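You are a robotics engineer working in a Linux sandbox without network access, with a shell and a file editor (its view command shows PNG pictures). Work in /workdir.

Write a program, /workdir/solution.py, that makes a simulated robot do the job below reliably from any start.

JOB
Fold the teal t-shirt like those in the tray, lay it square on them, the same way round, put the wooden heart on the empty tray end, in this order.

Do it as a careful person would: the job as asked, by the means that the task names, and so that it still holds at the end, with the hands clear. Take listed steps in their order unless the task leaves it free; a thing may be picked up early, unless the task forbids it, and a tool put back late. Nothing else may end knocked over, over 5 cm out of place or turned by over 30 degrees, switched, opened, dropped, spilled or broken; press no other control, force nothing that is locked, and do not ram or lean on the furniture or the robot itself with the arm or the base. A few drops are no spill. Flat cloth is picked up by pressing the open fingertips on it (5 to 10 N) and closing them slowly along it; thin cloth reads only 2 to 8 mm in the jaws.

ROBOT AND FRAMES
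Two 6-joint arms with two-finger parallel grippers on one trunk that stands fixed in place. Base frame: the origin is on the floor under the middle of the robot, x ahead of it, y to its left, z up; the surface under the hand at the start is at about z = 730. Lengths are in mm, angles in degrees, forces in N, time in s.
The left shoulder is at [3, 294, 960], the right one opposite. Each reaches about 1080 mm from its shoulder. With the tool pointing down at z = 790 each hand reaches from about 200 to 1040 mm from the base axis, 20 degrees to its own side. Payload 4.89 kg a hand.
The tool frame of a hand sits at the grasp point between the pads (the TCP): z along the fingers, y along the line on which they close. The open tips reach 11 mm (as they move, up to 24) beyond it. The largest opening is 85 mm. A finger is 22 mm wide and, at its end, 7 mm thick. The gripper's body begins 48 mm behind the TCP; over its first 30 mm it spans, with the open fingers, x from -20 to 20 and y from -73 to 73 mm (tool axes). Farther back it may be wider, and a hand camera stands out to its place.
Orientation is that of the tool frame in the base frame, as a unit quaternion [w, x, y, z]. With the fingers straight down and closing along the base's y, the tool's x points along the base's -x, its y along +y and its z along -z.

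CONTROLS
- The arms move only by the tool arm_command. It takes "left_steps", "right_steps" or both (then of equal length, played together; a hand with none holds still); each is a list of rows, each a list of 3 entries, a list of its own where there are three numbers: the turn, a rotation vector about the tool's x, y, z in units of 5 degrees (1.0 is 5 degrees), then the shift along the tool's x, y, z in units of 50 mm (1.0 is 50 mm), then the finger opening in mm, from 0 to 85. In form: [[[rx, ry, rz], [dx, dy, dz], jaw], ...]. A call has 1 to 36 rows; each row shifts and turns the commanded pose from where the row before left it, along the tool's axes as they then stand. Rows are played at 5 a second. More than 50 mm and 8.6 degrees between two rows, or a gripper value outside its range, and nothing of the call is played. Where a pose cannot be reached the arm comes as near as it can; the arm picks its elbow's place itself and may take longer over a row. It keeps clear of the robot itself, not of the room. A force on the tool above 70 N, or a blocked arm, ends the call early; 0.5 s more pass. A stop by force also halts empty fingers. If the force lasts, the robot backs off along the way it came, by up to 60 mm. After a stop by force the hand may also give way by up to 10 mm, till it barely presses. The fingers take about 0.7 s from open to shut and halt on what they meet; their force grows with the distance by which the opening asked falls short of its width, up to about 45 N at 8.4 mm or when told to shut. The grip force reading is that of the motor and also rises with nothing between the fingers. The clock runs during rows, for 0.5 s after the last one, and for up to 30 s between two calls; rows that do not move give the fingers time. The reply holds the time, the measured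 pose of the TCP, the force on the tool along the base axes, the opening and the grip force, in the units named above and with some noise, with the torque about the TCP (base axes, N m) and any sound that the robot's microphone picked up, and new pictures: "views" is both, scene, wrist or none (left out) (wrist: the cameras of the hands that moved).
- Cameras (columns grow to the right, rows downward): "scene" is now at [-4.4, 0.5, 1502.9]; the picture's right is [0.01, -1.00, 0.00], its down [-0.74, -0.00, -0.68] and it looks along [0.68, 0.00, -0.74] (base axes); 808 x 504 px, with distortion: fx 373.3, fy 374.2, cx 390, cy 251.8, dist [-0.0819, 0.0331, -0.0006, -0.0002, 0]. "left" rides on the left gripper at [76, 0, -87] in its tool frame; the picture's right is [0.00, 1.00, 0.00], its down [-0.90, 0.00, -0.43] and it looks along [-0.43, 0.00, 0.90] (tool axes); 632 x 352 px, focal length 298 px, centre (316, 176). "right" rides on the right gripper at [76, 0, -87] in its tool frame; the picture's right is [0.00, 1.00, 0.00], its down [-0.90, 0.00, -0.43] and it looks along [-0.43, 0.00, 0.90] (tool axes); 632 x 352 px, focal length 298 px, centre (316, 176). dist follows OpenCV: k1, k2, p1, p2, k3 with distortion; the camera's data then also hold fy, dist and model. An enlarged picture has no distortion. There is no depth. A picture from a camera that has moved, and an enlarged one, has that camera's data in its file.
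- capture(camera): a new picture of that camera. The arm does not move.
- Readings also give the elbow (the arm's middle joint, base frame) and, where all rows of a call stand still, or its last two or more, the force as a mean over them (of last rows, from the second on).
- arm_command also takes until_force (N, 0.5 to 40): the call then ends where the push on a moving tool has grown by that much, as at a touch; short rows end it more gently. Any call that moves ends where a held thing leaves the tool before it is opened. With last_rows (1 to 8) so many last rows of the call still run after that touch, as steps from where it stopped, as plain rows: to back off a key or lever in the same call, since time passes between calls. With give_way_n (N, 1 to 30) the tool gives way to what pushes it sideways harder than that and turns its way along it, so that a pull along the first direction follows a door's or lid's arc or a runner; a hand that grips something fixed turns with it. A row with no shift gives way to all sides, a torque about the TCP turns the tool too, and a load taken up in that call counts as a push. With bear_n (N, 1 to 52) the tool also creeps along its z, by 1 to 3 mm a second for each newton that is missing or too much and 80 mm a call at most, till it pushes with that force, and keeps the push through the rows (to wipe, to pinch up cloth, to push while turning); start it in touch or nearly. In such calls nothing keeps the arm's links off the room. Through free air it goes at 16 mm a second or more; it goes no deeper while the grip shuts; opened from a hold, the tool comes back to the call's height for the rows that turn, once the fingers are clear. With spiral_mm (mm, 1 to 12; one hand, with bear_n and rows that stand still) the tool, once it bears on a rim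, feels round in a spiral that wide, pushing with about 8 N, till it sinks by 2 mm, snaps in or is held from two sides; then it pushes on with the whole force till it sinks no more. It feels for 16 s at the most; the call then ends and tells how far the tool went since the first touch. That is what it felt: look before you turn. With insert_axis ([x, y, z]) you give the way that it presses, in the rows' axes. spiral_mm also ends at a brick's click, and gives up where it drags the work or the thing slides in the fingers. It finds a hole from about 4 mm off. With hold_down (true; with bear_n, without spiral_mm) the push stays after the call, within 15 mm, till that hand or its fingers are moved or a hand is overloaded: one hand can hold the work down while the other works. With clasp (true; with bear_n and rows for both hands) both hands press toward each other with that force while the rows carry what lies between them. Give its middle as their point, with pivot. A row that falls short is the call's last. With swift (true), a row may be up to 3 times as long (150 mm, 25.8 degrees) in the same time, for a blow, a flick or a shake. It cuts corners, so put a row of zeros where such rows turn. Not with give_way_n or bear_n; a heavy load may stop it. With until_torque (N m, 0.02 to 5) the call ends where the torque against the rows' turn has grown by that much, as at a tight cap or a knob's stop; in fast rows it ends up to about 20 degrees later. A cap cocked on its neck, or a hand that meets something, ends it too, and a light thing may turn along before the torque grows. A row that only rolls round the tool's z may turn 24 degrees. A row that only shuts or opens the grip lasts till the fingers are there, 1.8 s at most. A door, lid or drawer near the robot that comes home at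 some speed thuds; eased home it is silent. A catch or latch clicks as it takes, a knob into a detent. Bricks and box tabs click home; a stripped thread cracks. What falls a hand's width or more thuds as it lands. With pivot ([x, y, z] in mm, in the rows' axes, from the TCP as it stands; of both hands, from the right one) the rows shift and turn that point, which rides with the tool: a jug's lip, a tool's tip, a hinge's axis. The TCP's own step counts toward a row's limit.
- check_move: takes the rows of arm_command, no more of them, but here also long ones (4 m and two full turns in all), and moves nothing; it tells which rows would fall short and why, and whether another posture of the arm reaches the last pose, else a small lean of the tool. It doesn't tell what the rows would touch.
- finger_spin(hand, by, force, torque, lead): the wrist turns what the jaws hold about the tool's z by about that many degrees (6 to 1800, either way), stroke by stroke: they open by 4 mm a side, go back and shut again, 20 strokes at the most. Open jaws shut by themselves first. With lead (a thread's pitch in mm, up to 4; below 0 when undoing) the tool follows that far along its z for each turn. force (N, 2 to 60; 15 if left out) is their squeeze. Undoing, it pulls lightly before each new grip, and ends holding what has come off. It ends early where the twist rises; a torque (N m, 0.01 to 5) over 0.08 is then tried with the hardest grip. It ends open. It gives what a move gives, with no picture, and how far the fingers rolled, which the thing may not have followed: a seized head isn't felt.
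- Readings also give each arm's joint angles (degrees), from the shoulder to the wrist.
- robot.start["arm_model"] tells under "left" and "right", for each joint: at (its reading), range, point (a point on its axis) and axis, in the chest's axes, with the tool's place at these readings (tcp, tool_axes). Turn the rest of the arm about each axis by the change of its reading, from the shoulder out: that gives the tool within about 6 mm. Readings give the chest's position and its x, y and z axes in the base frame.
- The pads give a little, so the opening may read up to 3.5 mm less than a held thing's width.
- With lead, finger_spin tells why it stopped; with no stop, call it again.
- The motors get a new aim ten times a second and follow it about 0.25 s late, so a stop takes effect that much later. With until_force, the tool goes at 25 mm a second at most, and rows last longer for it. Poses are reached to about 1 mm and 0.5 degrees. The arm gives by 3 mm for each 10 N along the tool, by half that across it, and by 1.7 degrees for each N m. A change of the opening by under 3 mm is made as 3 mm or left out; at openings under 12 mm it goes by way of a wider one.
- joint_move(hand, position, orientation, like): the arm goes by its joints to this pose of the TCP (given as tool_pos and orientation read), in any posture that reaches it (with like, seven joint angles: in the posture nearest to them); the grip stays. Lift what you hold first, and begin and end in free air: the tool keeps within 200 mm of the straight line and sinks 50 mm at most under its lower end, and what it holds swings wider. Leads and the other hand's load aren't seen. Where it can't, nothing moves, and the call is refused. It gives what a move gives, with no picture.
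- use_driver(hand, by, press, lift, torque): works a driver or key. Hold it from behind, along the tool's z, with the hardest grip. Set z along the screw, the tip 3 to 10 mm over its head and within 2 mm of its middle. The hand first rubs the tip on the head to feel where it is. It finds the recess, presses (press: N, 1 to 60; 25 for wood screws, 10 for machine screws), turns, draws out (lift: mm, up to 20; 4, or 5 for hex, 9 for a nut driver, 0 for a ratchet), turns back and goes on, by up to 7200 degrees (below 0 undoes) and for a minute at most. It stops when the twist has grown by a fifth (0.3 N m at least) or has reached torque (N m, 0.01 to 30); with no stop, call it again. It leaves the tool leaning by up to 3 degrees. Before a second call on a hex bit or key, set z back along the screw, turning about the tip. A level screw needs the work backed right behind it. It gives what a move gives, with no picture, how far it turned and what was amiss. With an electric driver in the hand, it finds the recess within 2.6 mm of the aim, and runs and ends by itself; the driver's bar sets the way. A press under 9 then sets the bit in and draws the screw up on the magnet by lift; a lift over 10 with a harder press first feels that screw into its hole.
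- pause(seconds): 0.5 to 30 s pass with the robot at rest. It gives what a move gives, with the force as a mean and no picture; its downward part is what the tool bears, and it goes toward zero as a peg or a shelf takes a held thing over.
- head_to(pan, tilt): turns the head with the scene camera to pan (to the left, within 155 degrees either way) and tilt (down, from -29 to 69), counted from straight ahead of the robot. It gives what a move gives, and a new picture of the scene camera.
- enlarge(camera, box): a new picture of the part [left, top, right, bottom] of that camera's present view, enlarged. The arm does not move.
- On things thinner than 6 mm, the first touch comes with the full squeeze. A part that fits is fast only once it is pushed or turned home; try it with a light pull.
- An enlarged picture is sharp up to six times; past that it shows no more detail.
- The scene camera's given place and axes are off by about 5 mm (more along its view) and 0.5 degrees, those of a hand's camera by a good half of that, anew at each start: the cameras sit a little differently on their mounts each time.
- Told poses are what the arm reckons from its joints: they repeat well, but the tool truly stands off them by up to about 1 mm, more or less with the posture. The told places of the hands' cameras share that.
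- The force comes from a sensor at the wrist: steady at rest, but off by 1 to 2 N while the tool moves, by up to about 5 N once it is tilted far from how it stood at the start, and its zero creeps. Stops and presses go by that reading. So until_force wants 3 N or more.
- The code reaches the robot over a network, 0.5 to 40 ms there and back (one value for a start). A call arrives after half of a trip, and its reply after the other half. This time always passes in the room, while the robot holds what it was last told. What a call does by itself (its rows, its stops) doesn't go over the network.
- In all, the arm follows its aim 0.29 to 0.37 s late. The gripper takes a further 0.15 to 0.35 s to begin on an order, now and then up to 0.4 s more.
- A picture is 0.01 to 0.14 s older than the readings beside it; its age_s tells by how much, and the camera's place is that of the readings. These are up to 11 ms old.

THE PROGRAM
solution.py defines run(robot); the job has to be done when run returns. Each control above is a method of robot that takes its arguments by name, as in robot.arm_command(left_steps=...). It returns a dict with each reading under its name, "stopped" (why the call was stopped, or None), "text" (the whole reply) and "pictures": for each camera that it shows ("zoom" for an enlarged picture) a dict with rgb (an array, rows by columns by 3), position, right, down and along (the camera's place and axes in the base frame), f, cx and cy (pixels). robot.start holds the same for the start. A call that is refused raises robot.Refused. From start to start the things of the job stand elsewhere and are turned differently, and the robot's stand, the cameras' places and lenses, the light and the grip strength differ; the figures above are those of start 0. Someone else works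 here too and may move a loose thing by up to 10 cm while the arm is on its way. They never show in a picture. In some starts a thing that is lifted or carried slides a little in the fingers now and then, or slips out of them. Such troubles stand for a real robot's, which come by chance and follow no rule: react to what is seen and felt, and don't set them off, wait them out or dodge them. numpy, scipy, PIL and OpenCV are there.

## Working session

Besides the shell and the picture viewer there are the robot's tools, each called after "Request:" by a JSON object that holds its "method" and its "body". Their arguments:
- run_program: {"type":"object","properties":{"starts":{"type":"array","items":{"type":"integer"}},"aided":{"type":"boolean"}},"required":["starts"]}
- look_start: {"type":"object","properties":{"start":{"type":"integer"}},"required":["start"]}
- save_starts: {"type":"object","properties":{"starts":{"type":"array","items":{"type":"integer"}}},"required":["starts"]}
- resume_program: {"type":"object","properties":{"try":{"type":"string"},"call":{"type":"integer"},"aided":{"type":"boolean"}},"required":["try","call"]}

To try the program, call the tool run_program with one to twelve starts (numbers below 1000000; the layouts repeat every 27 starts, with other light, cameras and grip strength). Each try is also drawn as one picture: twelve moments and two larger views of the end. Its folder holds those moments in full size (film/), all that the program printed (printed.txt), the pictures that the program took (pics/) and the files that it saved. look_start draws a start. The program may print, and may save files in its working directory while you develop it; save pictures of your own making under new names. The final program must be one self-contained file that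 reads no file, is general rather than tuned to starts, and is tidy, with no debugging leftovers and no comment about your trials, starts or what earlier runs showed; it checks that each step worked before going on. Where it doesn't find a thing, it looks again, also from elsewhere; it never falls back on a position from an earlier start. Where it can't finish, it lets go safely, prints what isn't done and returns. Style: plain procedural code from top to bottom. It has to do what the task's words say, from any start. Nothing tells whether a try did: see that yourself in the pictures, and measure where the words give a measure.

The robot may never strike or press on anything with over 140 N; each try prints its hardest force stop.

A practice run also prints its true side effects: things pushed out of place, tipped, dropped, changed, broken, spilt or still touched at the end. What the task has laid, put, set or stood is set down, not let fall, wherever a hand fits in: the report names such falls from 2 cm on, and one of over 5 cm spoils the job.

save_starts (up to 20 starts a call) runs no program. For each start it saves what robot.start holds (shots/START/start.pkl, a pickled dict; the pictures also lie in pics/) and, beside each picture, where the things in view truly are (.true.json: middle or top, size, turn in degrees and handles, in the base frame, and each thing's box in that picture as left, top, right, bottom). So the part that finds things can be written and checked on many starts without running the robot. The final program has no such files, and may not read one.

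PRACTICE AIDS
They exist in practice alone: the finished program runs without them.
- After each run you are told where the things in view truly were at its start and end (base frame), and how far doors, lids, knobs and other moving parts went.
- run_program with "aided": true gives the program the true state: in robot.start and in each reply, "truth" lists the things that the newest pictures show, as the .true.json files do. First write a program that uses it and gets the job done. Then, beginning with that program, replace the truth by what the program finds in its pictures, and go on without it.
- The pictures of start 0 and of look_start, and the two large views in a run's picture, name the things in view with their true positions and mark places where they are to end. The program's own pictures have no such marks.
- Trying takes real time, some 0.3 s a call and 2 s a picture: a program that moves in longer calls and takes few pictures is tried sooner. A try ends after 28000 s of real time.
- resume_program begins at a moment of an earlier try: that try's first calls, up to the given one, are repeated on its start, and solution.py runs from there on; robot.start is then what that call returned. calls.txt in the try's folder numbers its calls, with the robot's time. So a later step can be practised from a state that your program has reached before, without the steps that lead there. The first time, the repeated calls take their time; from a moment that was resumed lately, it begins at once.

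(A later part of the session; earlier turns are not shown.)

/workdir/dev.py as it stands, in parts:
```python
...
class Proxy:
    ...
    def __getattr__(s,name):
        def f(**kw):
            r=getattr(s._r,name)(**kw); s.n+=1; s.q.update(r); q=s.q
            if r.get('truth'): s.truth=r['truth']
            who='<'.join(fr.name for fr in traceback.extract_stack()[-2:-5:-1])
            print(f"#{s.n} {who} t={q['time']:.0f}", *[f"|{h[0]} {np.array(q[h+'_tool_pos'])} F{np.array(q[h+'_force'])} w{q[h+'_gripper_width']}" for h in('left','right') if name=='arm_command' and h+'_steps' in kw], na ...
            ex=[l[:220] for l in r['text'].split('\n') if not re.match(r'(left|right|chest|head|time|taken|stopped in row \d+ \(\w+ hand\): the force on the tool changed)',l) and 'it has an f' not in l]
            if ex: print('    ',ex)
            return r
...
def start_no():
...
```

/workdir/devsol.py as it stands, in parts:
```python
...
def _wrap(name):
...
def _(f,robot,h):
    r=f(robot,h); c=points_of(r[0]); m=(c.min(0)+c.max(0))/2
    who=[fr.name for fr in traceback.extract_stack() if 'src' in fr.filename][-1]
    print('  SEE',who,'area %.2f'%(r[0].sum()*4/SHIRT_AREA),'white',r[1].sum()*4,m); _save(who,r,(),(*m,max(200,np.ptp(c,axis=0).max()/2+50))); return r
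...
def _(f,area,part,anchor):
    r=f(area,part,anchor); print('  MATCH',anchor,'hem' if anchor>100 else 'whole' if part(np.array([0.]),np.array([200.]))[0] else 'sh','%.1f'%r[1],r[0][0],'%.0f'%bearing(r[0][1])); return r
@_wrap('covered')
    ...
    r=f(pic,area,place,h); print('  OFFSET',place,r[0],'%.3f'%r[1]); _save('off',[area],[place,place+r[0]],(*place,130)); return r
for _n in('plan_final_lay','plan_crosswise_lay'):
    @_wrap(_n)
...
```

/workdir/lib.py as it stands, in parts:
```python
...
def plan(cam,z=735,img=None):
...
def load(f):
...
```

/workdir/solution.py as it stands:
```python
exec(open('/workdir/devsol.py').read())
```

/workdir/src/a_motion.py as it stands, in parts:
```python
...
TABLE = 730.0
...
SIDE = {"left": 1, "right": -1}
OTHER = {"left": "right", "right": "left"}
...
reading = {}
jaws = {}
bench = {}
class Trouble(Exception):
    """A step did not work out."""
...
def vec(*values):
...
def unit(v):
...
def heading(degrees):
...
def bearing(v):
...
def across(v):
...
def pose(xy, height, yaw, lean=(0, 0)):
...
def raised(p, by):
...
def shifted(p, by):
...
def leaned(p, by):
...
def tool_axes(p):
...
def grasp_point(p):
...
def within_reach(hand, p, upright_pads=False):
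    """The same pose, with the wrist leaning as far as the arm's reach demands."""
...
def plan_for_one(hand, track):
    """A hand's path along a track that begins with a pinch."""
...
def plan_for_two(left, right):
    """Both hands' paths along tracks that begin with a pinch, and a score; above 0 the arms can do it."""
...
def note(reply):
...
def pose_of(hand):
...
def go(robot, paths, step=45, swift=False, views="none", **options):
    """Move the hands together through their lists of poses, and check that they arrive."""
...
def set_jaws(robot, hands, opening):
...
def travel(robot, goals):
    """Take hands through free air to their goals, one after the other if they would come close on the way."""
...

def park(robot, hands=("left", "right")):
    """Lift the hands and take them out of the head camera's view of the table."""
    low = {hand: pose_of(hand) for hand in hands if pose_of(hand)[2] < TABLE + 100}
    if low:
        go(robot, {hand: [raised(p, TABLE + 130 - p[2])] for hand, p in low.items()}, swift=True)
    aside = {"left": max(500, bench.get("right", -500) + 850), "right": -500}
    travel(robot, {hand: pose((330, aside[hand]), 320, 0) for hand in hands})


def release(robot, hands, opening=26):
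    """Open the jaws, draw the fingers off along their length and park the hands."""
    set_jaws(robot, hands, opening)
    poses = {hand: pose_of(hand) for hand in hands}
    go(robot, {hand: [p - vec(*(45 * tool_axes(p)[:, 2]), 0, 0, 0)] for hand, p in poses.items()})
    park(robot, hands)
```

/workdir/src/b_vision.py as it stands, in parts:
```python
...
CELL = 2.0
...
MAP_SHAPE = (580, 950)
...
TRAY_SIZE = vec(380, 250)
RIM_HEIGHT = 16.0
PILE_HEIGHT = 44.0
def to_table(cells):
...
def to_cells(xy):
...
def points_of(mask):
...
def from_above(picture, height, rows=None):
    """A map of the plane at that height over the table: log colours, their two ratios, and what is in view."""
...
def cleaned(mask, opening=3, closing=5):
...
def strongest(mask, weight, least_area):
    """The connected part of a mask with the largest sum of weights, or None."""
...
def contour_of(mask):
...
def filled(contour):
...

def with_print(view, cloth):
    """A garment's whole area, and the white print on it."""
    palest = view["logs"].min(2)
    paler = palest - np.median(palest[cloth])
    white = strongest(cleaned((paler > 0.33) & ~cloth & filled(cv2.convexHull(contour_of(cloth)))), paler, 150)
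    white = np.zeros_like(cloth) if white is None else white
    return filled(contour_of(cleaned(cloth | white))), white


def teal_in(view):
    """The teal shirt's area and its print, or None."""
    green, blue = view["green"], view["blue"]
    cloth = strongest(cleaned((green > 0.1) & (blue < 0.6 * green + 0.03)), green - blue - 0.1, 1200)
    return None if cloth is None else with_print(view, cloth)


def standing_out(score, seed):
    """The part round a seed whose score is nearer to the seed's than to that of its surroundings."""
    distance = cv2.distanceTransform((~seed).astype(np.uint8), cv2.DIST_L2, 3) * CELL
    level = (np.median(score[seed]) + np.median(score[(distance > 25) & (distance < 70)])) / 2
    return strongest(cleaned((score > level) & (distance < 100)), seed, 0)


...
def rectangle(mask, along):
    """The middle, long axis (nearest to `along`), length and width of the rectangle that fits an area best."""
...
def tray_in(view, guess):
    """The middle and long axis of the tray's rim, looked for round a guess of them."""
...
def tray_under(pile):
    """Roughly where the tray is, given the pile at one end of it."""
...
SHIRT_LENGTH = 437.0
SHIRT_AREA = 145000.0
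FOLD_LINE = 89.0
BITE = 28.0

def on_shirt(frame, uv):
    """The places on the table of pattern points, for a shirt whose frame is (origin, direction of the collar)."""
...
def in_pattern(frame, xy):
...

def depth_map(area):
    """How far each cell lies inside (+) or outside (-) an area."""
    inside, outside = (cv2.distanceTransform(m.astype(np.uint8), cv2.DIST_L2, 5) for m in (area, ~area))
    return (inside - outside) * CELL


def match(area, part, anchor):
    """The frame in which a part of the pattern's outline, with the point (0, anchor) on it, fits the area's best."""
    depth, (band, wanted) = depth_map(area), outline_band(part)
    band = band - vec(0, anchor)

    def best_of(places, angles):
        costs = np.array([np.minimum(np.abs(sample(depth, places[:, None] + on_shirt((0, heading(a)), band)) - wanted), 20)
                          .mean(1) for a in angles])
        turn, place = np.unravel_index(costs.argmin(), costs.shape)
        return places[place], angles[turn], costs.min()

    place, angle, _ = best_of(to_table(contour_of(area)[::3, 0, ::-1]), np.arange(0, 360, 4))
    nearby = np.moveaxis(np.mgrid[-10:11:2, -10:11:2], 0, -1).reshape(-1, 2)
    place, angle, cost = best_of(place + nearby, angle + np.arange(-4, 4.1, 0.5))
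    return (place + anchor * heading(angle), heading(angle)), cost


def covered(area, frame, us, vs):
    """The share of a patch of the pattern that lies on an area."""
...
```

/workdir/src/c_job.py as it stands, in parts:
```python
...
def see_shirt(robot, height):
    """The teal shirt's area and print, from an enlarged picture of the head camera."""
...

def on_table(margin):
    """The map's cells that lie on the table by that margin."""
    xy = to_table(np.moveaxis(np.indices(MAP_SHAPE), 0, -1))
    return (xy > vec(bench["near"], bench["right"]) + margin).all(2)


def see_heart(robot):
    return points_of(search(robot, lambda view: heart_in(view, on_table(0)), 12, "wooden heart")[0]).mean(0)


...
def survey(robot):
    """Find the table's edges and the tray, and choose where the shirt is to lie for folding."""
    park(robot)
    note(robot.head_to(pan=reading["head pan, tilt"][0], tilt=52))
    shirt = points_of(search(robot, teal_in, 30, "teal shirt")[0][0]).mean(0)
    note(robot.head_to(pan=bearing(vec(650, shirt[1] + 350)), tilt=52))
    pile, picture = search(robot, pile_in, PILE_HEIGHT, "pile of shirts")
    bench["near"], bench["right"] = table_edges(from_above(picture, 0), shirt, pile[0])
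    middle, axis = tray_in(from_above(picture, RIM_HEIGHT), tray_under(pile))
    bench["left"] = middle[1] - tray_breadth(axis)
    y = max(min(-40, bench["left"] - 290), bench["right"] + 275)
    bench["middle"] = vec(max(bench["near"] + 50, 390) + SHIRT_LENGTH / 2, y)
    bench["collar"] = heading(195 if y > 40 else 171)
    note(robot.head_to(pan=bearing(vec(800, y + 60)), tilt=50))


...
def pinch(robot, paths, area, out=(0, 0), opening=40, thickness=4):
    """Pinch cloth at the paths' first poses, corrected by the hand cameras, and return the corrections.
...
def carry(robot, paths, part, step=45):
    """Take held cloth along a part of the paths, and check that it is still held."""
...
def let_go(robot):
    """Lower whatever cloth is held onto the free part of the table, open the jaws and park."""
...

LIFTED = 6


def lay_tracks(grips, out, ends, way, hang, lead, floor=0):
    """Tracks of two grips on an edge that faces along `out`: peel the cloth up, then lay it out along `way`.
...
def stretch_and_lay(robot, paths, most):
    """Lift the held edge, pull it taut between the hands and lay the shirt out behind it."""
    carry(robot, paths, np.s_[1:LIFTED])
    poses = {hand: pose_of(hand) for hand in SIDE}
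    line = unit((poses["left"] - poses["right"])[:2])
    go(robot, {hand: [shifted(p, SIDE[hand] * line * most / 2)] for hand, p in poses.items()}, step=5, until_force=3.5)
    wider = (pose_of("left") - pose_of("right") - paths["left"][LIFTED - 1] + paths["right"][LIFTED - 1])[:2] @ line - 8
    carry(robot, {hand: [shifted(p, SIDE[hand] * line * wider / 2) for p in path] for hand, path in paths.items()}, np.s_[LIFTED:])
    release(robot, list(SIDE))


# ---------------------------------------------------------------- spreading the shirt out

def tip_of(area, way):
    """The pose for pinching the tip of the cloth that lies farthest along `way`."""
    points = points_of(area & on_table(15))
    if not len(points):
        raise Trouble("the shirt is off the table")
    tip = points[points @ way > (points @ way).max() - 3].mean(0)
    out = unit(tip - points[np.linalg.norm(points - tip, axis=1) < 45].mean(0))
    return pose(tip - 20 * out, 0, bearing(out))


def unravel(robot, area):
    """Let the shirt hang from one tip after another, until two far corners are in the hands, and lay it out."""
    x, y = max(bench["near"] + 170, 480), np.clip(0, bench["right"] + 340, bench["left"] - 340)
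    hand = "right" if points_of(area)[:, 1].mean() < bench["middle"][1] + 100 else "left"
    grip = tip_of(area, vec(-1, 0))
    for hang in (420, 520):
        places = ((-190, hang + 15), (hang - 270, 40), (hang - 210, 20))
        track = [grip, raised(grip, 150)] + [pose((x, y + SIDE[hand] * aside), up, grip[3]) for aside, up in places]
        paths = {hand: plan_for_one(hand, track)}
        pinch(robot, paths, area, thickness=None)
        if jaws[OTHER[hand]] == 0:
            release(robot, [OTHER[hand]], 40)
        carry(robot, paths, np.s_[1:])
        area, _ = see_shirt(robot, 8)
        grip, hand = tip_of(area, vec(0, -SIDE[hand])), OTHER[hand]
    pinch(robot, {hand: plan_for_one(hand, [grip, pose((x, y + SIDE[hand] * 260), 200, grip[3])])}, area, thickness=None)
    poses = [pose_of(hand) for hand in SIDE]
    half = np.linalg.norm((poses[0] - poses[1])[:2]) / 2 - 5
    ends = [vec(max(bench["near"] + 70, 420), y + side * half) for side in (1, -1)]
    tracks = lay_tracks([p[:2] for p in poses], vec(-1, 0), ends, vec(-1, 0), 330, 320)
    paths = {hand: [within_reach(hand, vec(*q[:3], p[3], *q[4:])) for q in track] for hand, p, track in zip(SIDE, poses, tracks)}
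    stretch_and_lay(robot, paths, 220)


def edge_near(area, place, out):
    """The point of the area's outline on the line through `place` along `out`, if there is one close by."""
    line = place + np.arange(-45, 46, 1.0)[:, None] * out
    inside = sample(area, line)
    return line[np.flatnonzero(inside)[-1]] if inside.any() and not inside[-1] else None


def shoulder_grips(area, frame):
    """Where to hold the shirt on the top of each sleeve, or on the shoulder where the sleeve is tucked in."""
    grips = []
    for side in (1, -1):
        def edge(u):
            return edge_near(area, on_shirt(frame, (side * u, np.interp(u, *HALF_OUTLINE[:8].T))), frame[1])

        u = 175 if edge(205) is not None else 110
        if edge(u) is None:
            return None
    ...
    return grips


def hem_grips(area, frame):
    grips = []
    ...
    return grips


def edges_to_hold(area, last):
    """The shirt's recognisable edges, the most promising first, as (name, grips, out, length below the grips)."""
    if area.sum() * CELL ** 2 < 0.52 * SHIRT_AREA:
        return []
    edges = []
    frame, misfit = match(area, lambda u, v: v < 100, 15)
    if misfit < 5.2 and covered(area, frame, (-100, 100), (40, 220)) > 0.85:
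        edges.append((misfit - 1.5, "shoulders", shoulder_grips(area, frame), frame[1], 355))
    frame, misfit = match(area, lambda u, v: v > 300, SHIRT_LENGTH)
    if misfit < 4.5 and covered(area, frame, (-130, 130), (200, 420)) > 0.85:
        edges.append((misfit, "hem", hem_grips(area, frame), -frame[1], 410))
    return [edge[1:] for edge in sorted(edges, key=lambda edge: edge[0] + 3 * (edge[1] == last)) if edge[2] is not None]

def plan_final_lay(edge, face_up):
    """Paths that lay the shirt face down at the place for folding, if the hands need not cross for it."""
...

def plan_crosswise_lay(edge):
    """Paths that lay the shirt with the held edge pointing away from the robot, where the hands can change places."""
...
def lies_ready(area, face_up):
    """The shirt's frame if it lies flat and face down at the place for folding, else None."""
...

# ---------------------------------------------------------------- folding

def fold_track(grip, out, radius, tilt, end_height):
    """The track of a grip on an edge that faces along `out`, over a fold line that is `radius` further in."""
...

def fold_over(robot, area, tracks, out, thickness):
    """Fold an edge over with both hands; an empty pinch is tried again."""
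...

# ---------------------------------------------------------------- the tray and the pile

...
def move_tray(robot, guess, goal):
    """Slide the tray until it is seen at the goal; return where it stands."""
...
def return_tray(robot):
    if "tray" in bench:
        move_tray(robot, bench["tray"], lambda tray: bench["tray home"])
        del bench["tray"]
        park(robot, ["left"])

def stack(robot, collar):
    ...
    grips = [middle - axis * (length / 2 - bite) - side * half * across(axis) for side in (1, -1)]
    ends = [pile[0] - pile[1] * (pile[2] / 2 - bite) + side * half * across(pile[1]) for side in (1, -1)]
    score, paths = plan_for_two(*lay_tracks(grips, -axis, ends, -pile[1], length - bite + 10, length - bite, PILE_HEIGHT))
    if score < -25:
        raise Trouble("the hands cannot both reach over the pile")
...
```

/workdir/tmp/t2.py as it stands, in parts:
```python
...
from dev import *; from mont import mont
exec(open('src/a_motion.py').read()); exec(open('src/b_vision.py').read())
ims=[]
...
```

View /workdir/tmp/m.png

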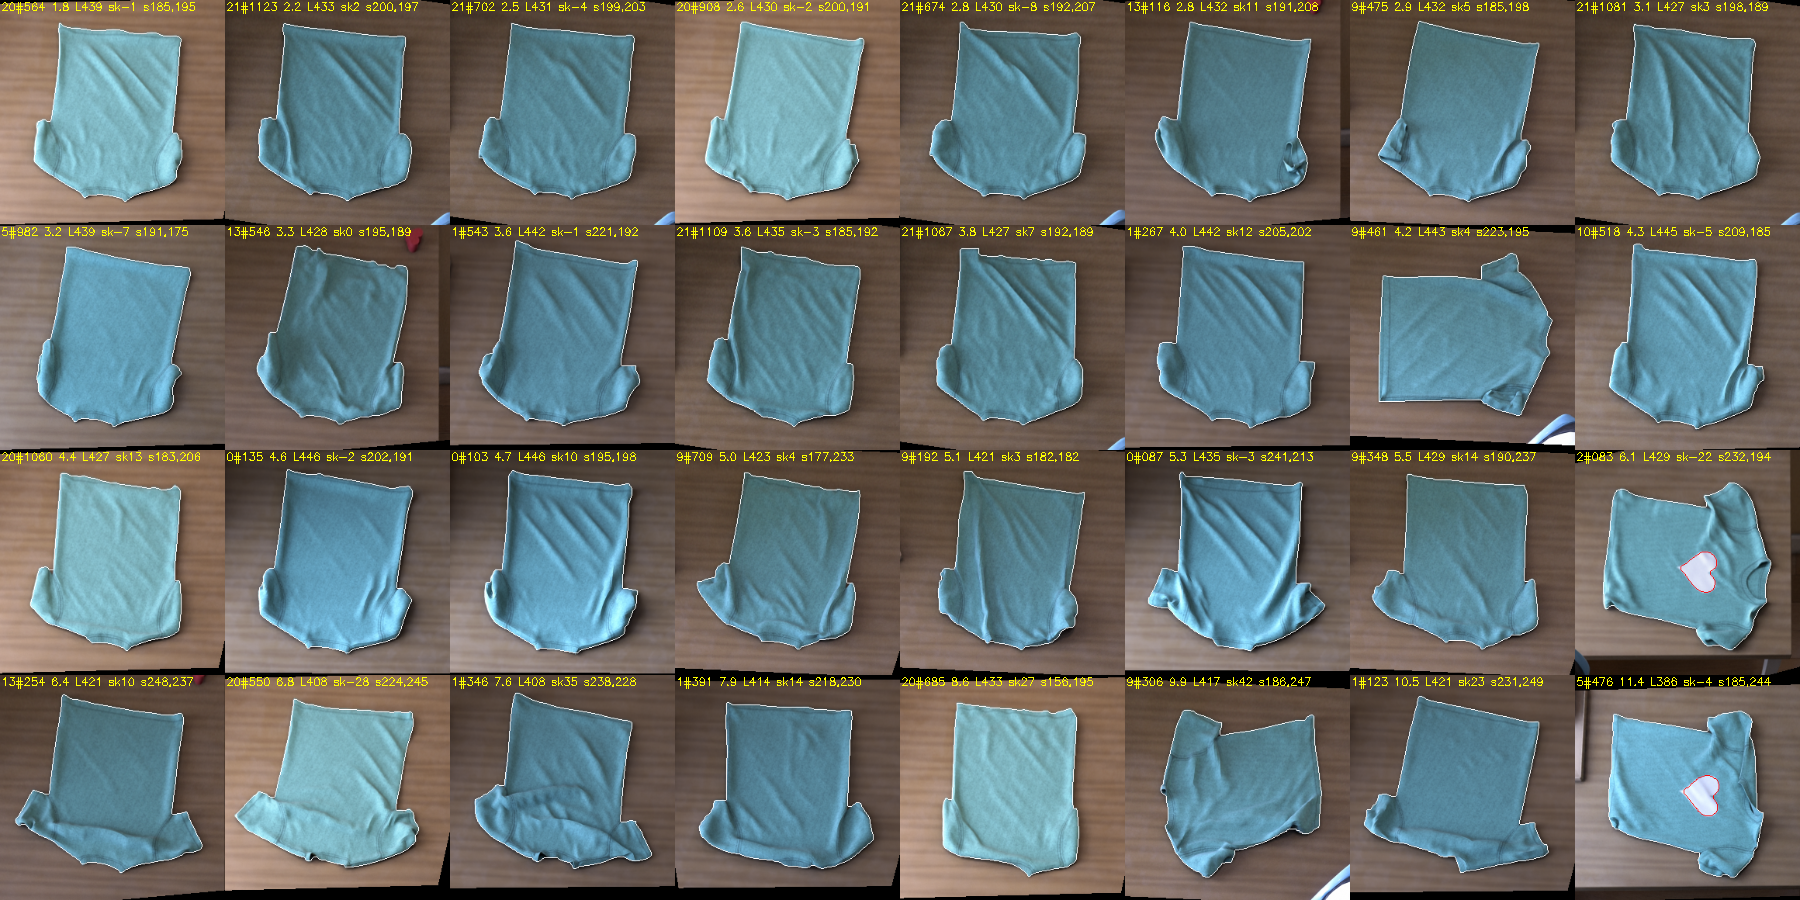

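```bash
cd /workdir; cp -r src tmp/src_v1; python3 - <<'EOF'
import re
def sub(s,a,b):
    assert s.count(a)==1,(s.count(a),a); return s.replace(a,b)
def cut(s,a,b,new):
    i=s.index(a); j=s.index(b,i); return s[:i]+new+s[j:]
# ---------------- motion
s=open('src/a_motion.py').read()
s=cut(s,'def park(','\0' if 0 else 'def release(','''def park(robot, hands=("left", "right")):
    """Lift the hands and take them out of the head camera's view of the table."""
    aside = {"left": max(500, bench.get("right", -500) + 850), "right": -500}
    goals = {hand: pose((330, aside[hand]), 320, 0) for hand in hands}
    low = {hand: pose_of(hand) for hand in hands if pose_of(hand)[2] < TABLE + 100}
    try:
        if low:
            go(robot, {hand: [raised(p, TABLE + 130 - p[2])] for hand, p in low.items()}, swift=True)
        travel(robot, goals)
    except Trouble:
        for hand in sorted(hands, key=lambda hand: -SIDE[hand] * pose_of(hand)[1]):
            note(robot.joint_move(hand=hand, position=grasp_point(goals[hand]).tolist(), orientation=[0, 0, 1, 0],
                                  like=list(robot.start[hand + "_joint angles"])))


''')
s=s[:s.index('def release(')]+'''def release(robot, hands, opening=26, inward=0):
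    """Open the jaws, draw the fingers off along their length and toward each other, and park the hands."""
    set_jaws(robot, hands, opening)
    poses = {hand: pose_of(hand) for hand in hands}
    between = np.mean([p[:2] for p in poses.values()], 0)
    clear = {hand: shifted(p, inward * unit(between - p[:2])) - vec(*(55 * tool_axes(p)[:, 2]), 0, 0, 0) for hand, p in poses.items()}
    try:
        go(robot, {hand: [p] for hand, p in clear.items()})
    finally:
        park(robot, hands)
'''
open('src/a_motion.py','w').write(s)
# ---------------- vision
s=open('src/b_vision.py').read()
s=sub(s,'''    cloth = strongest(cleaned((green > 0.1) & (blue < 0.6 * green + 0.03)), green - blue - 0.1, 1200)
    return None if cloth is None else with_print(view, cloth)
''','''    teal = cleaned((green > 0.1) & (blue < 0.6 * green + 0.03))
    cloth = strongest(teal, green - blue - 0.1, 1200)
    if cloth is None:
        return None
    beyond_print = strongest(teal & ~cloth & (depth_map(cloth) > -130), green - blue - 0.1, 600)
    return with_print(view, cloth if beyond_print is None else cloth | beyond_print)
''')
s=sub(s,'''filled(cv2.convexHull(contour_of(cloth)))), paler, 150)''','''hull), paler, 150)''')
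s=sub(s,'''    white = strongest(cleaned((paler''','''    hull = filled(cv2.convexHull(cv2.findNonZero(cloth.astype(np.uint8))))
    white = strongest(cleaned((paler''')
i=s.index('def depth_map'); j=s.index('def match(')
dm=s[i:j]; s=s[:i]+s[j:]; s=sub(s,'def with_print(',dm+'def with_print(')
s=sub(s,'''    distance = cv2.distanceTransform((~seed).astype(np.uint8), cv2.DIST_L2, 3) * CELL
''','''    distance = -depth_map(seed)
''')
s=sub(s,'FOLD_LINE = 89.0\n','')
open('src/b_vision.py','w').write(s)
# ---------------- job
s=open('src/c_job.py').read()
s=sub(s,'''def on_table(margin):
    """The map's cells that lie on the table by that margin."""
    xy = to_table(np.moveaxis(np.indices(MAP_SHAPE), 0, -1))
    return (xy > vec(bench["near"], bench["right"]) + margin).all(2)
''','''def on_table(margin):
    """The map's cells that lie on the table by that margin."""
    xy = to_table(np.moveaxis(np.indices(MAP_SHAPE), 0, -1))
    return (xy > vec(bench["near"], bench["right"]) + margin).all(2)


def off_tray(points, margin):
    return (np.abs(in_pattern(bench["tray"], points)) > TRAY_SIZE[::-1] / 2 + margin).any(1)
''')
s=sub(s,'''    middle, axis = tray_in(from_above(picture, RIM_HEIGHT), tray_under(pile))
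''','''    middle, axis = bench["tray"] = tray_in(from_above(picture, RIM_HEIGHT), tray_under(pile))
''')
s=sub(s,'''    release(robot, list(SIDE))


# ---------------------------------------------------------------- spreading''','''    release(robot, list(SIDE), inward=20)


# ---------------------------------------------------------------- spreading''')
s=cut(s,'def tip_of(','def edge_near(','''def tip_of(area, way):
    """The pose for pinching the tip of the cloth that lies farthest along `way`, or its middle if it is on the tray."""
    points = points_of(area & on_table(15))
    if not len(points):
        raise Trouble("the shirt is off the table")
    free = points[off_tray(points, 65)]
    if len(free) < 200:
        return pose(points.mean(0), PILE_HEIGHT, 0)
    tip = free[(free @ way).argmax()]
    tip = free[(free @ way > tip @ way - 3) & (np.linalg.norm(free - tip, axis=1) < 30)].mean(0)
    out = unit(tip - points[np.linalg.norm(points - tip, axis=1) < 45].mean(0))
    return pose(tip - 20 * out, 0, bearing(out))


def unravel(robot, area, way, keeper):
    """Let the shirt hang from one tip after another, until two far corners are in the hands, and lay it out.

    The first tip is the one farthest along `way`; it is the corner that the hand `keeper` holds in the end.
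    """
    x, y = max(bench["near"] + 170, 480), np.clip(0, bench["right"] + 340, bench["left"] - 340)
    grip = tip_of(area, way)
    hands = [keeper if SIDE[keeper] * grip[1] > -160 else OTHER[keeper], OTHER[keeper], keeper]
    for hand, following, hang in zip(hands, hands[1:], (420, 520)):
        places = ((-190, hang + 15), (hang - 270, 40), (hang - 210, 20))
        track = [grip, raised(grip, 150)] + [pose((x, y + SIDE[hand] * aside), up, grip[3]) for aside, up in places]
        paths = {hand: plan_for_one(hand, track)}
        pinch(robot, paths, area, thickness=None)
        if jaws[OTHER[hand]] == 0:
            release(robot, [OTHER[hand]], 40)
        carry(robot, paths, np.s_[1:])
        if following == hand:
            release(robot, [hand], 40)
        area, _ = see_shirt(robot, 8)
        grip = tip_of(area, vec(0, -SIDE[hand]))
    pinch(robot, {keeper: plan_for_one(keeper, [grip, pose((x, y + SIDE[keeper] * 260), 200, grip[3])])}, area, thickness=None)
    poses = [pose_of(hand) for hand in SIDE]
    half = np.linalg.norm((poses[0] - poses[1])[:2]) / 2 - 5
    ends = [vec(max(bench["near"] + 70, 420), y + side * half) for side in (1, -1)]
    tracks = lay_tracks([p[:2] for p in poses], vec(-1, 0), ends, vec(-1, 0), 330, 320)
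    paths = {hand: [within_reach(hand, vec(*q[:3], p[3], *q[4:])) for q in track] for hand, p, track in zip(SIDE, poses, tracks)}
    stretch_and_lay(robot, paths, 220)


''')
s=cut(s,'def shoulder_grips(','def hem_grips(','''SHOULDER_GRIP = 115.0


def shoulder_grips(area, frame):
    edges = [edge_near(area, on_shirt(frame, (side * SHOULDER_GRIP, 31)), frame[1]) for side in (1, -1)]
    return None if any(edge is None for edge in edges) else [edge - BITE * frame[1] for edge in edges]


''')
s=sub(s,'''    frame, misfit = match(area, lambda u, v: v < 100, 15)
    if misfit < 5.2 and covered(area, frame, (-100, 100), (40, 220)) > 0.85:
        edges.append((misfit - 1.5, "shoulders", shoulder_grips(area, frame), frame[1], 355))
''','''    frame, misfit = match(area, lambda u, v: v < 100, 15)
    if misfit < 5.2 and covered(area, frame, (-100, 100), (40, 220)) > 0.8:
        edges.append((misfit - 2.5, "shoulders", shoulder_grips(area, frame), frame[1], 380))
''')
s=sub(s,'< 0.52 * SHIRT_AREA','< 0.5 * SHIRT_AREA')
s=sub(s,'edge[0] + 3 * (edge[1] == last)','edge[0] + 2 * (edge[1] == last)')
s=cut(s,'def plan_crosswise_lay(','# ---------------------------------------------------------------- folding','''def lies_ready(area):
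    """The shirt's frame if its body lies flat at the place for folding, else None."""
    frame, misfit = match(area, lambda u, v: (u < 140) | (v > 230), 15)
    patches = [((side * 130, side * 160), (80, 160)) for side in (1, -1)] + [((-45, 45), (25, 50))]
    patches += [((side * 90, side * 138), (380, 418)) for side in (1, -1)]
    flat = misfit < 4.8 and min(covered(area, frame, *patch) for patch in patches) > 0.85
    in_place = frame[1] @ bench["collar"] > 0.95 and np.linalg.norm(on_shirt(frame, (0, SHIRT_LENGTH / 2)) - bench["middle"]) < 70
    return frame if flat and in_place else None


def spread_out(robot):
    """Lay the shirt out again and again until it lies flat and face down; return its frame."""
    lays, last = 0, None
    while reading["time"] < LAST_TRY:
        area, white = see_shirt(robot, 5)
        share = area.sum() * CELL ** 2 / SHIRT_AREA
        faces_up = [True] if white.sum() * CELL ** 2 > 900 else [False] if share > 0.72 else [True, False]
        frame = lies_ready(area) if faces_up == [False] else None
        if frame is not None:
            return frame
        edges = edges_to_hold(area, last) if lays < 5 else []
        plans = ((edge, *plan_final_lay(edge, face_up)) for edge in edges for face_up in faces_up)
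        edge, _, paths = next((plan for plan in plans if plan[1] > 20), (None, None, None))
        try:
            if edge is not None:
                lays, last = lays + 1, edge[0]
                pinch(robot, paths, area, edge[2])
                stretch_and_lay(robot, paths, 90)
                continue
            lays, last = 0, None
            if edges:
                unravel(robot, area, vec(0, -1), "left")
            elif share < 0.28:
                unravel(robot, area, vec(-1, 0), "left")
            else:
                unravel(robot, area, vec(1, 0), "right")
        except Trouble as trouble:
            print("Spreading out again:", trouble)
            let_go(robot)
    raise Trouble("the shirt would not lie flat")


''')
s=sub(s,'LIFTED = 6\n','LIFTED = 6\nLAST_TRY = 2400.0\n')
s=cut(s,'def fold_over(','# ---------------------------------------------------------------- the tray and the pile','''def fold_over(robot, layout, thickness):
    """Fold an edge over with both hands, along the tracks that `layout` draws on the shirt as it is seen."""
    for attempt in range(3):
        area, _ = see_shirt(robot, thickness)
        tracks, out = layout(area)
        score, paths = max((plan_for_two(*order) for order in (tracks, tracks[::-1])), key=lambda plan: plan[0])
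        if score < -25:
            raise Trouble("the shirt lies where the hands cannot fold it")
        try:
            offsets = pinch(robot, paths, area, out, thickness=thickness)
            break
        except Trouble as trouble:
            if attempt == 2:
                raise
            print("Pinching again:", trouble)
            release(robot, list(SIDE), 40)
    carry(robot, {hand: [shifted(p, offsets[hand]) for p in path] for hand, path in paths.items()}, np.s_[1:], step=30)
    release(robot, list(SIDE))


def side_fold(area, frame, side):
    """The tracks that fold a side in by its sleeve and its hem, the hem a little further."""
    out = side * across(frame[1])
    uv = in_pattern(frame, points_of(area)) * vec(side, 1)
    sleeve = np.clip(uv[(uv[:, 0] > uv[uv[:, 1] < 220, 0].max() - 35) & (uv[:, 1] < 220), 1].mean(), 100, 140)
    hem = uv[(uv[:, 0] > 100) & (uv[:, 0] < 135), 1].max(initial=0) - 22
    tracks = []
    for v, line, end_height in ((sleeve, 90, 22), (hem, 85, 18)):
        u = uv[np.abs(uv[:, 1] - v) < 5, 0].max(initial=0) - BITE
        if u < line + 15 or hem < 380:
            raise Trouble("a side of the shirt is out of shape")
        tracks.append(fold_track(on_shirt(frame, (side * u, v)), out, u - line, 40, end_height))
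    return tracks, out


def neat_rectangle(area, along, lengths, name):
    """The rectangle of a folded shirt, after checking its size and that nothing sticks out."""
    middle, axis, length, width = rectangle(area, along)
    beyond = (np.abs(in_pattern((middle, axis), points_of(area))) - vec(width, length) / 2).max()
    if not (lengths[0] < length < lengths[1] and 160 < width < 208 and beyond < 22):
        raise Trouble(f"the {name} is not neat")
    return middle, axis, length, width


def half_fold(area, collar):
    """The tracks that bring the hem up to just below the collar."""
    frame = neat_rectangle(area, collar, (395, 460), "shirt with its sides folded in")[:2]
    uv = in_pattern(frame, points_of(area))
    top, bottom = np.percentile(uv[:, 1], [0.3, 99])
    chest, hem = (np.percentile(uv[np.abs(uv[:, 1] - v) < 20, 0], [1, 99]) for v in (top + 70, bottom - 30))
    tracks = []
    for u in hem + vec(24, -24):
        v = uv[np.abs(uv[:, 0] - u) < 10, 1].max() - BITE
        track = fold_track(on_shirt(frame, (u, v)), -frame[1], (v - top - 24) / 2, 35, 28)
        drift = (chest - hem).mean() * across(frame[1])
        tracks.append([leaned(shifted(p, share * drift), -7 * frame[1] * (share == 0))
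                       for p, share in zip(track, np.linspace(0, 1, len(track)))])
    return tracks, -frame[1]


def fold(robot):
    """Spread the shirt out and fold it; return the direction of its collar."""
    frame = spread_out(robot)
    fold_over(robot, lambda area: side_fold(area, frame, 1), 4)
    fold_over(robot, lambda area: side_fold(area, frame, -1), 4)
    fold_over(robot, lambda area: half_fold(area, frame[1]), 9)
    return frame[1]


''')
s=sub(s,'''    if "tray" in bench:
        move_tray(robot, bench["tray"], lambda tray: bench["tray home"])
        del bench["tray"]
''','''    if "tray home" in bench:
        move_tray(robot, bench["tray"], lambda tray: bench["tray home"])
        del bench["tray home"]
''')
s=sub(s,'''    ends = [pile[0] - pile[1] * (pile[2] / 2 - bite) + side * half * across(pile[1]) for side in (1, -1)]
    score, paths = plan_for_two(*lay_tracks(grips, -axis, ends, -pile[1], length - bite + 10, length - bite, PILE_HEIGHT))
''','''    ends = [pile[0] - pile[1] * (length / 2 - 22) + side * half * across(pile[1]) for side in (1, -1)]
    tracks = lay_tracks(grips, -axis, ends, -pile[1], length - bite + 10, length - bite, PILE_HEIGHT)
    score, paths = plan_for_two(*([leaned(track[0], -7 * axis)] + track[1:] for track in tracks))
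''')
open('src/c_job.py','w').write(s)
d=open('devsol.py').read()
d=d.replace("('plan_final_lay','plan_crosswise_lay')","('plan_final_lay',)")
d=d.replace("'whole' if part(np.array([0.]),np.array([200.]))[0]","'whole' if part(np.array([0.]),np.array([300.]))[0]")
d=d.replace("if 'src' in fr.filename][-1]","if 'src' in fr.filename][-1]")
open('devsol.py','w').write(d)
d=open('dev.py').read()
d=d.replace("r=getattr(s._r,name)(**kw);","\n            if s.q['time']>s.cap: raise KeyError('time cap')\n            r=getattr(s._r,name)(**kw);").replace("s.n=0;","s.n=0; s.cap=1e9;")
d=d.replace("""not re.match(r'(left|right|chest|head|time|taken|""","""not re.match(r'((left|right)_|stops so far|chest|head|time|taken|""")
open('dev.py','w').write(d)
EOF
sed -n 8,22p dev.py | cut -c1-200; cat > devextra.py <<'EOF'
S=start_no()
SHOULDER_GRIP=[110,125,140][S%3]
@_wrap('survey')
def _(f,robot):
    robot.cap=330; f(robot)
EOF
python3 - <<'EOF'
import pickle
r=pickle.load(open('/workdir/shots/1/start.pkl','rb')); print(list(r)); print(r['text'][:100])
EOF
python3 -m pyflakes <(cat src/*.py) 2>&1 | head; cat src/*.py | python3 -c "import sys; compile(sys.stdin.read(),'x','exec')"
```

```text
        s._r=robot; s.start=robot.start; s.Refused=robot.Refused; s.n=0; s.cap=1e9; s.t0=time.time(); s.truth=robot.start.get('truth'); s.q=dict(robot.start)
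    def __getattr__(s,name):
        def f(**kw):
            
            if s.q['time']>s.cap: raise KeyError('time cap')
            r=getattr(s._r,name)(**kw); s.n+=1; s.q.update(r); q=s.q
            if r.get('truth'): s.truth=r['truth']
            who='<'.join(fr.name for fr in traceback.extract_stack()[-2:-5:-1])
            print(f"#{s.n} {who} t={q['time']:.0f}", *[f"|{h[0]} {np.array(q[h+'_tool_pos'])} F{np.array(q[h+'_force'])} w{q[h+'_gripper_width']}" for h in('left','right') if name=='arm_command' and h
            ex=[l[:220] for l in r['text'].split('\n') if not re.match(r'((left|right)_|stops so far|chest|head|time|taken|stopped in row \d+ \(\w+ hand\): the force on the tool changed)',l) and 'it h
            if ex: print('    ',ex)
            return r
        return f
    def thing(s,n):
        for t in s.truth or []:
['stopped', 'text', 'time', 'left_tool_pos', 'left_orientation', 'left_force', 'left_torque', 'left_gripper_width', 'left_gripper_force', 'left_joint angles', 'left_elbow', 'right_tool_pos', 'right_orientation', 'right_force', 'right_torque', 'right_gripper_width', 'right_gripper_force', 'right_joint angles', 'right_elbow', 'chest position', 'chest axes', 'head pan, tilt', 'pictures', 'arm_model']
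time: 0.0
left_tool_pos: [543.7, 134.7, 1077.5]
left_orientation: [0.0, 0.0, 1.0, 0.0]
left_force: [
python3.13: No module named pyflakes
```

```bash
cd /workdir; cat > tmp/t7.py <<'EOF'
exec(open('/workdir/tmp/t6.py').read().split('L={')[0])
def both(tr): return max((plan_for_two(*o) for o in(tr,tr[::-1])),key=lambda p:p[0])
def poly(fr,uv): return filled(to_cells(on_shirt(fr,uv))[:,None,::-1].round().astype(np.int32))
whole=np.vstack([HALF_OUTLINE,HALF_OUTLINE[::-1]*[-1,1]])
for x in (608,640,672):
  for y in(-200,-160,-120,-60,0,60,120,160):
    R=[]
    for ang in([165,171,177] if y<40 else [189,195,201]):
        a=heading(ang); fr=(vec(x,y)+218*a,a); S=[]
        for sd in(1,-1): S.append(both(side_fold(poly(fr,np.clip(whole,[-200,0],[200,500])),fr,sd)[0])[0])
        S.append(both(half_fold(poly(fr,[(88,10),(-88,10),(-88,437),(88,437)]),a)[0])[0])
        R.append('/'.join('%.0f'%max(s,-99) for s in S).ljust(12))
    print(x,y,*R)
EOF
python3 tmp/t7.py
```

```text
608 -200 62/62/-99    62/62/-99    53/58/41    
608 -160 62/62/-99    62/62/41     61/56/42    
608 -120 62/62/-99    62/62/42     62/62/42    
608 -60 62/62/42     62/62/42     62/62/42    
608 0 62/60/42     62/60/42     62/61/42    
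608 60 62/62/42     62/62/42     62/62/41    
608 120 62/62/42     62/62/-99    62/62/-99   
608 160 62/62/41     62/62/-99    62/62/-99   
640 -200 62/62/-99    62/58/-99    48/55/-99   
640 -160 62/62/-99    62/62/-99    53/57/40    
640 -120 62/62/-99    62/62/41     62/57/42    
640 -60 62/61/-99    62/61/42     62/60/42    
640 0 62/57/42     62/57/42     62/62/42    
640 60 61/62/42     61/62/-99    61/62/-99   
640 120 62/62/41     62/62/-99    62/62/-99   
640 160 62/62/-99    62/62/-99    62/62/-99   
672 -200 62/62/-99    60/61/-99    40/50/-99   
672 -160 62/62/-99    62/61/-99    46/46/-99   
672 -120 62/61/-99    62/61/-99    55/48/-99   
672 -60 62/58/-99    62/58/-99    62/58/42    
672 0 62/55/-99    62/54/42     62/46/42    
672 60 58/62/-99    58/62/-99    58/62/-99   
672 120 61/62/-99    61/62/-99    61/62/-99   
672 160 61/62/-99    62/62/-99    62/62/-99   
```

```bash
cd /workdir; python3 - <<'EOF'
def sub(s,a,b):
    assert s.count(a)==1,(s.count(a),a); return s.replace(a,b)
s=open('src/c_job.py').read()
s=sub(s,'max(bench["near"] + 50, 390) + SHIRT_LENGTH / 2','max(bench["near"] + 35, 355) + SHIRT_LENGTH / 2')
s=sub(s,'heading(195 if y > 40 else 171)','heading(189 if y > 40 else 174)')
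s=sub(s,'''        tracks.append([leaned(shifted(p, share * drift), -7 * frame[1] * (share == 0))
                       for p, share in zip(track, np.linspace(0, 1, len(track)))])
''','''        tracks.append([shifted(p, share * drift) for p, share in zip(track, np.linspace(0, 1, len(track)))])
''')
s=sub(s,'''        score, paths = max((plan_for_two(*order) for order in (tracks, tracks[::-1])), key=lambda plan: plan[0])
        if score < -25:
            raise Trouble("the shirt lies where the hands cannot fold it")
''','''        paths = plan_edge_pinch(tracks, out, thickness)
''')
s=sub(s,'''    score, paths = plan_for_two(*([leaned(track[0], -7 * axis)] + track[1:] for track in tracks))
    if score < -25:
        raise Trouble("the hands cannot both reach over the pile")
''','''    paths = plan_edge_pinch(tracks, -axis, 14)
''')
s=sub(s,'def fold_over(','''def plan_edge_pinch(tracks, out, thickness):
    """Both hands' paths along two tracks; at a thick edge the outer fingers dip, to get under all its layers."""
    for dip in (7, 0) if thickness > 6 else (0,):
        dipped = [[leaned(track[0], dip * out)] + track[1:] for track in tracks]
        score, paths = max((plan_for_two(*order) for order in (dipped, dipped[::-1])), key=lambda plan: plan[0])
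        if score > -10:
            return paths
    raise Trouble("the shirt lies where the hands cannot both take it")


def fold_over(''')
open('src/c_job.py','w').write(s)
EOF
sed -i 's/for x in (608,640,672)/for x in (573,600,657)/; s/\[165,171,177\]/[168,174,180]/; s/\[189,195,201\]/[183,189,195]/' tmp/t7.py; python3 tmp/t7.py
```

```text
573 -200 62/62/42     62/62/42     48/62/43    
573 -160 62/62/42     62/62/42     59/61/42    
573 -120 62/62/42     61/61/42     61/61/42    
573 -60 61/62/42     61/61/42     61/61/42    
573 0 61/62/43     61/61/43     61/61/43    
573 60 61/61/42     61/61/42     62/62/42    
573 120 61/61/42     62/61/42     62/62/42    
573 160 61/61/42     62/62/42     62/62/41    
600 -200 62/62/42     62/59/42     46/60/43    
600 -160 62/62/42     62/62/42     52/62/42    
600 -120 62/62/42     62/62/42     62/62/42    
600 -60 62/62/42     62/62/42     61/61/42    
600 0 62/60/42     62/61/42     61/61/42    
600 60 62/61/42     62/62/42     62/62/42    
600 120 62/62/42     62/62/42     62/62/42    
600 160 58/62/42     62/62/42     62/62/42    
657 -200 62/62/-99    55/53/-99    30/56/42    
657 -160 62/62/-99    59/54/40     38/57/42    
657 -120 62/61/40     62/61/42     46/56/42    
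657 -60 62/59/42     62/59/42     62/53/42    
657 0 62/56/42     62/56/42     62/62/42    
657 60 59/62/42     59/62/42     59/62/42    
657 120 57/59/42     61/62/42     62/62/-99   
657 160 54/48/42     62/62/-99    62/62/-99   
```

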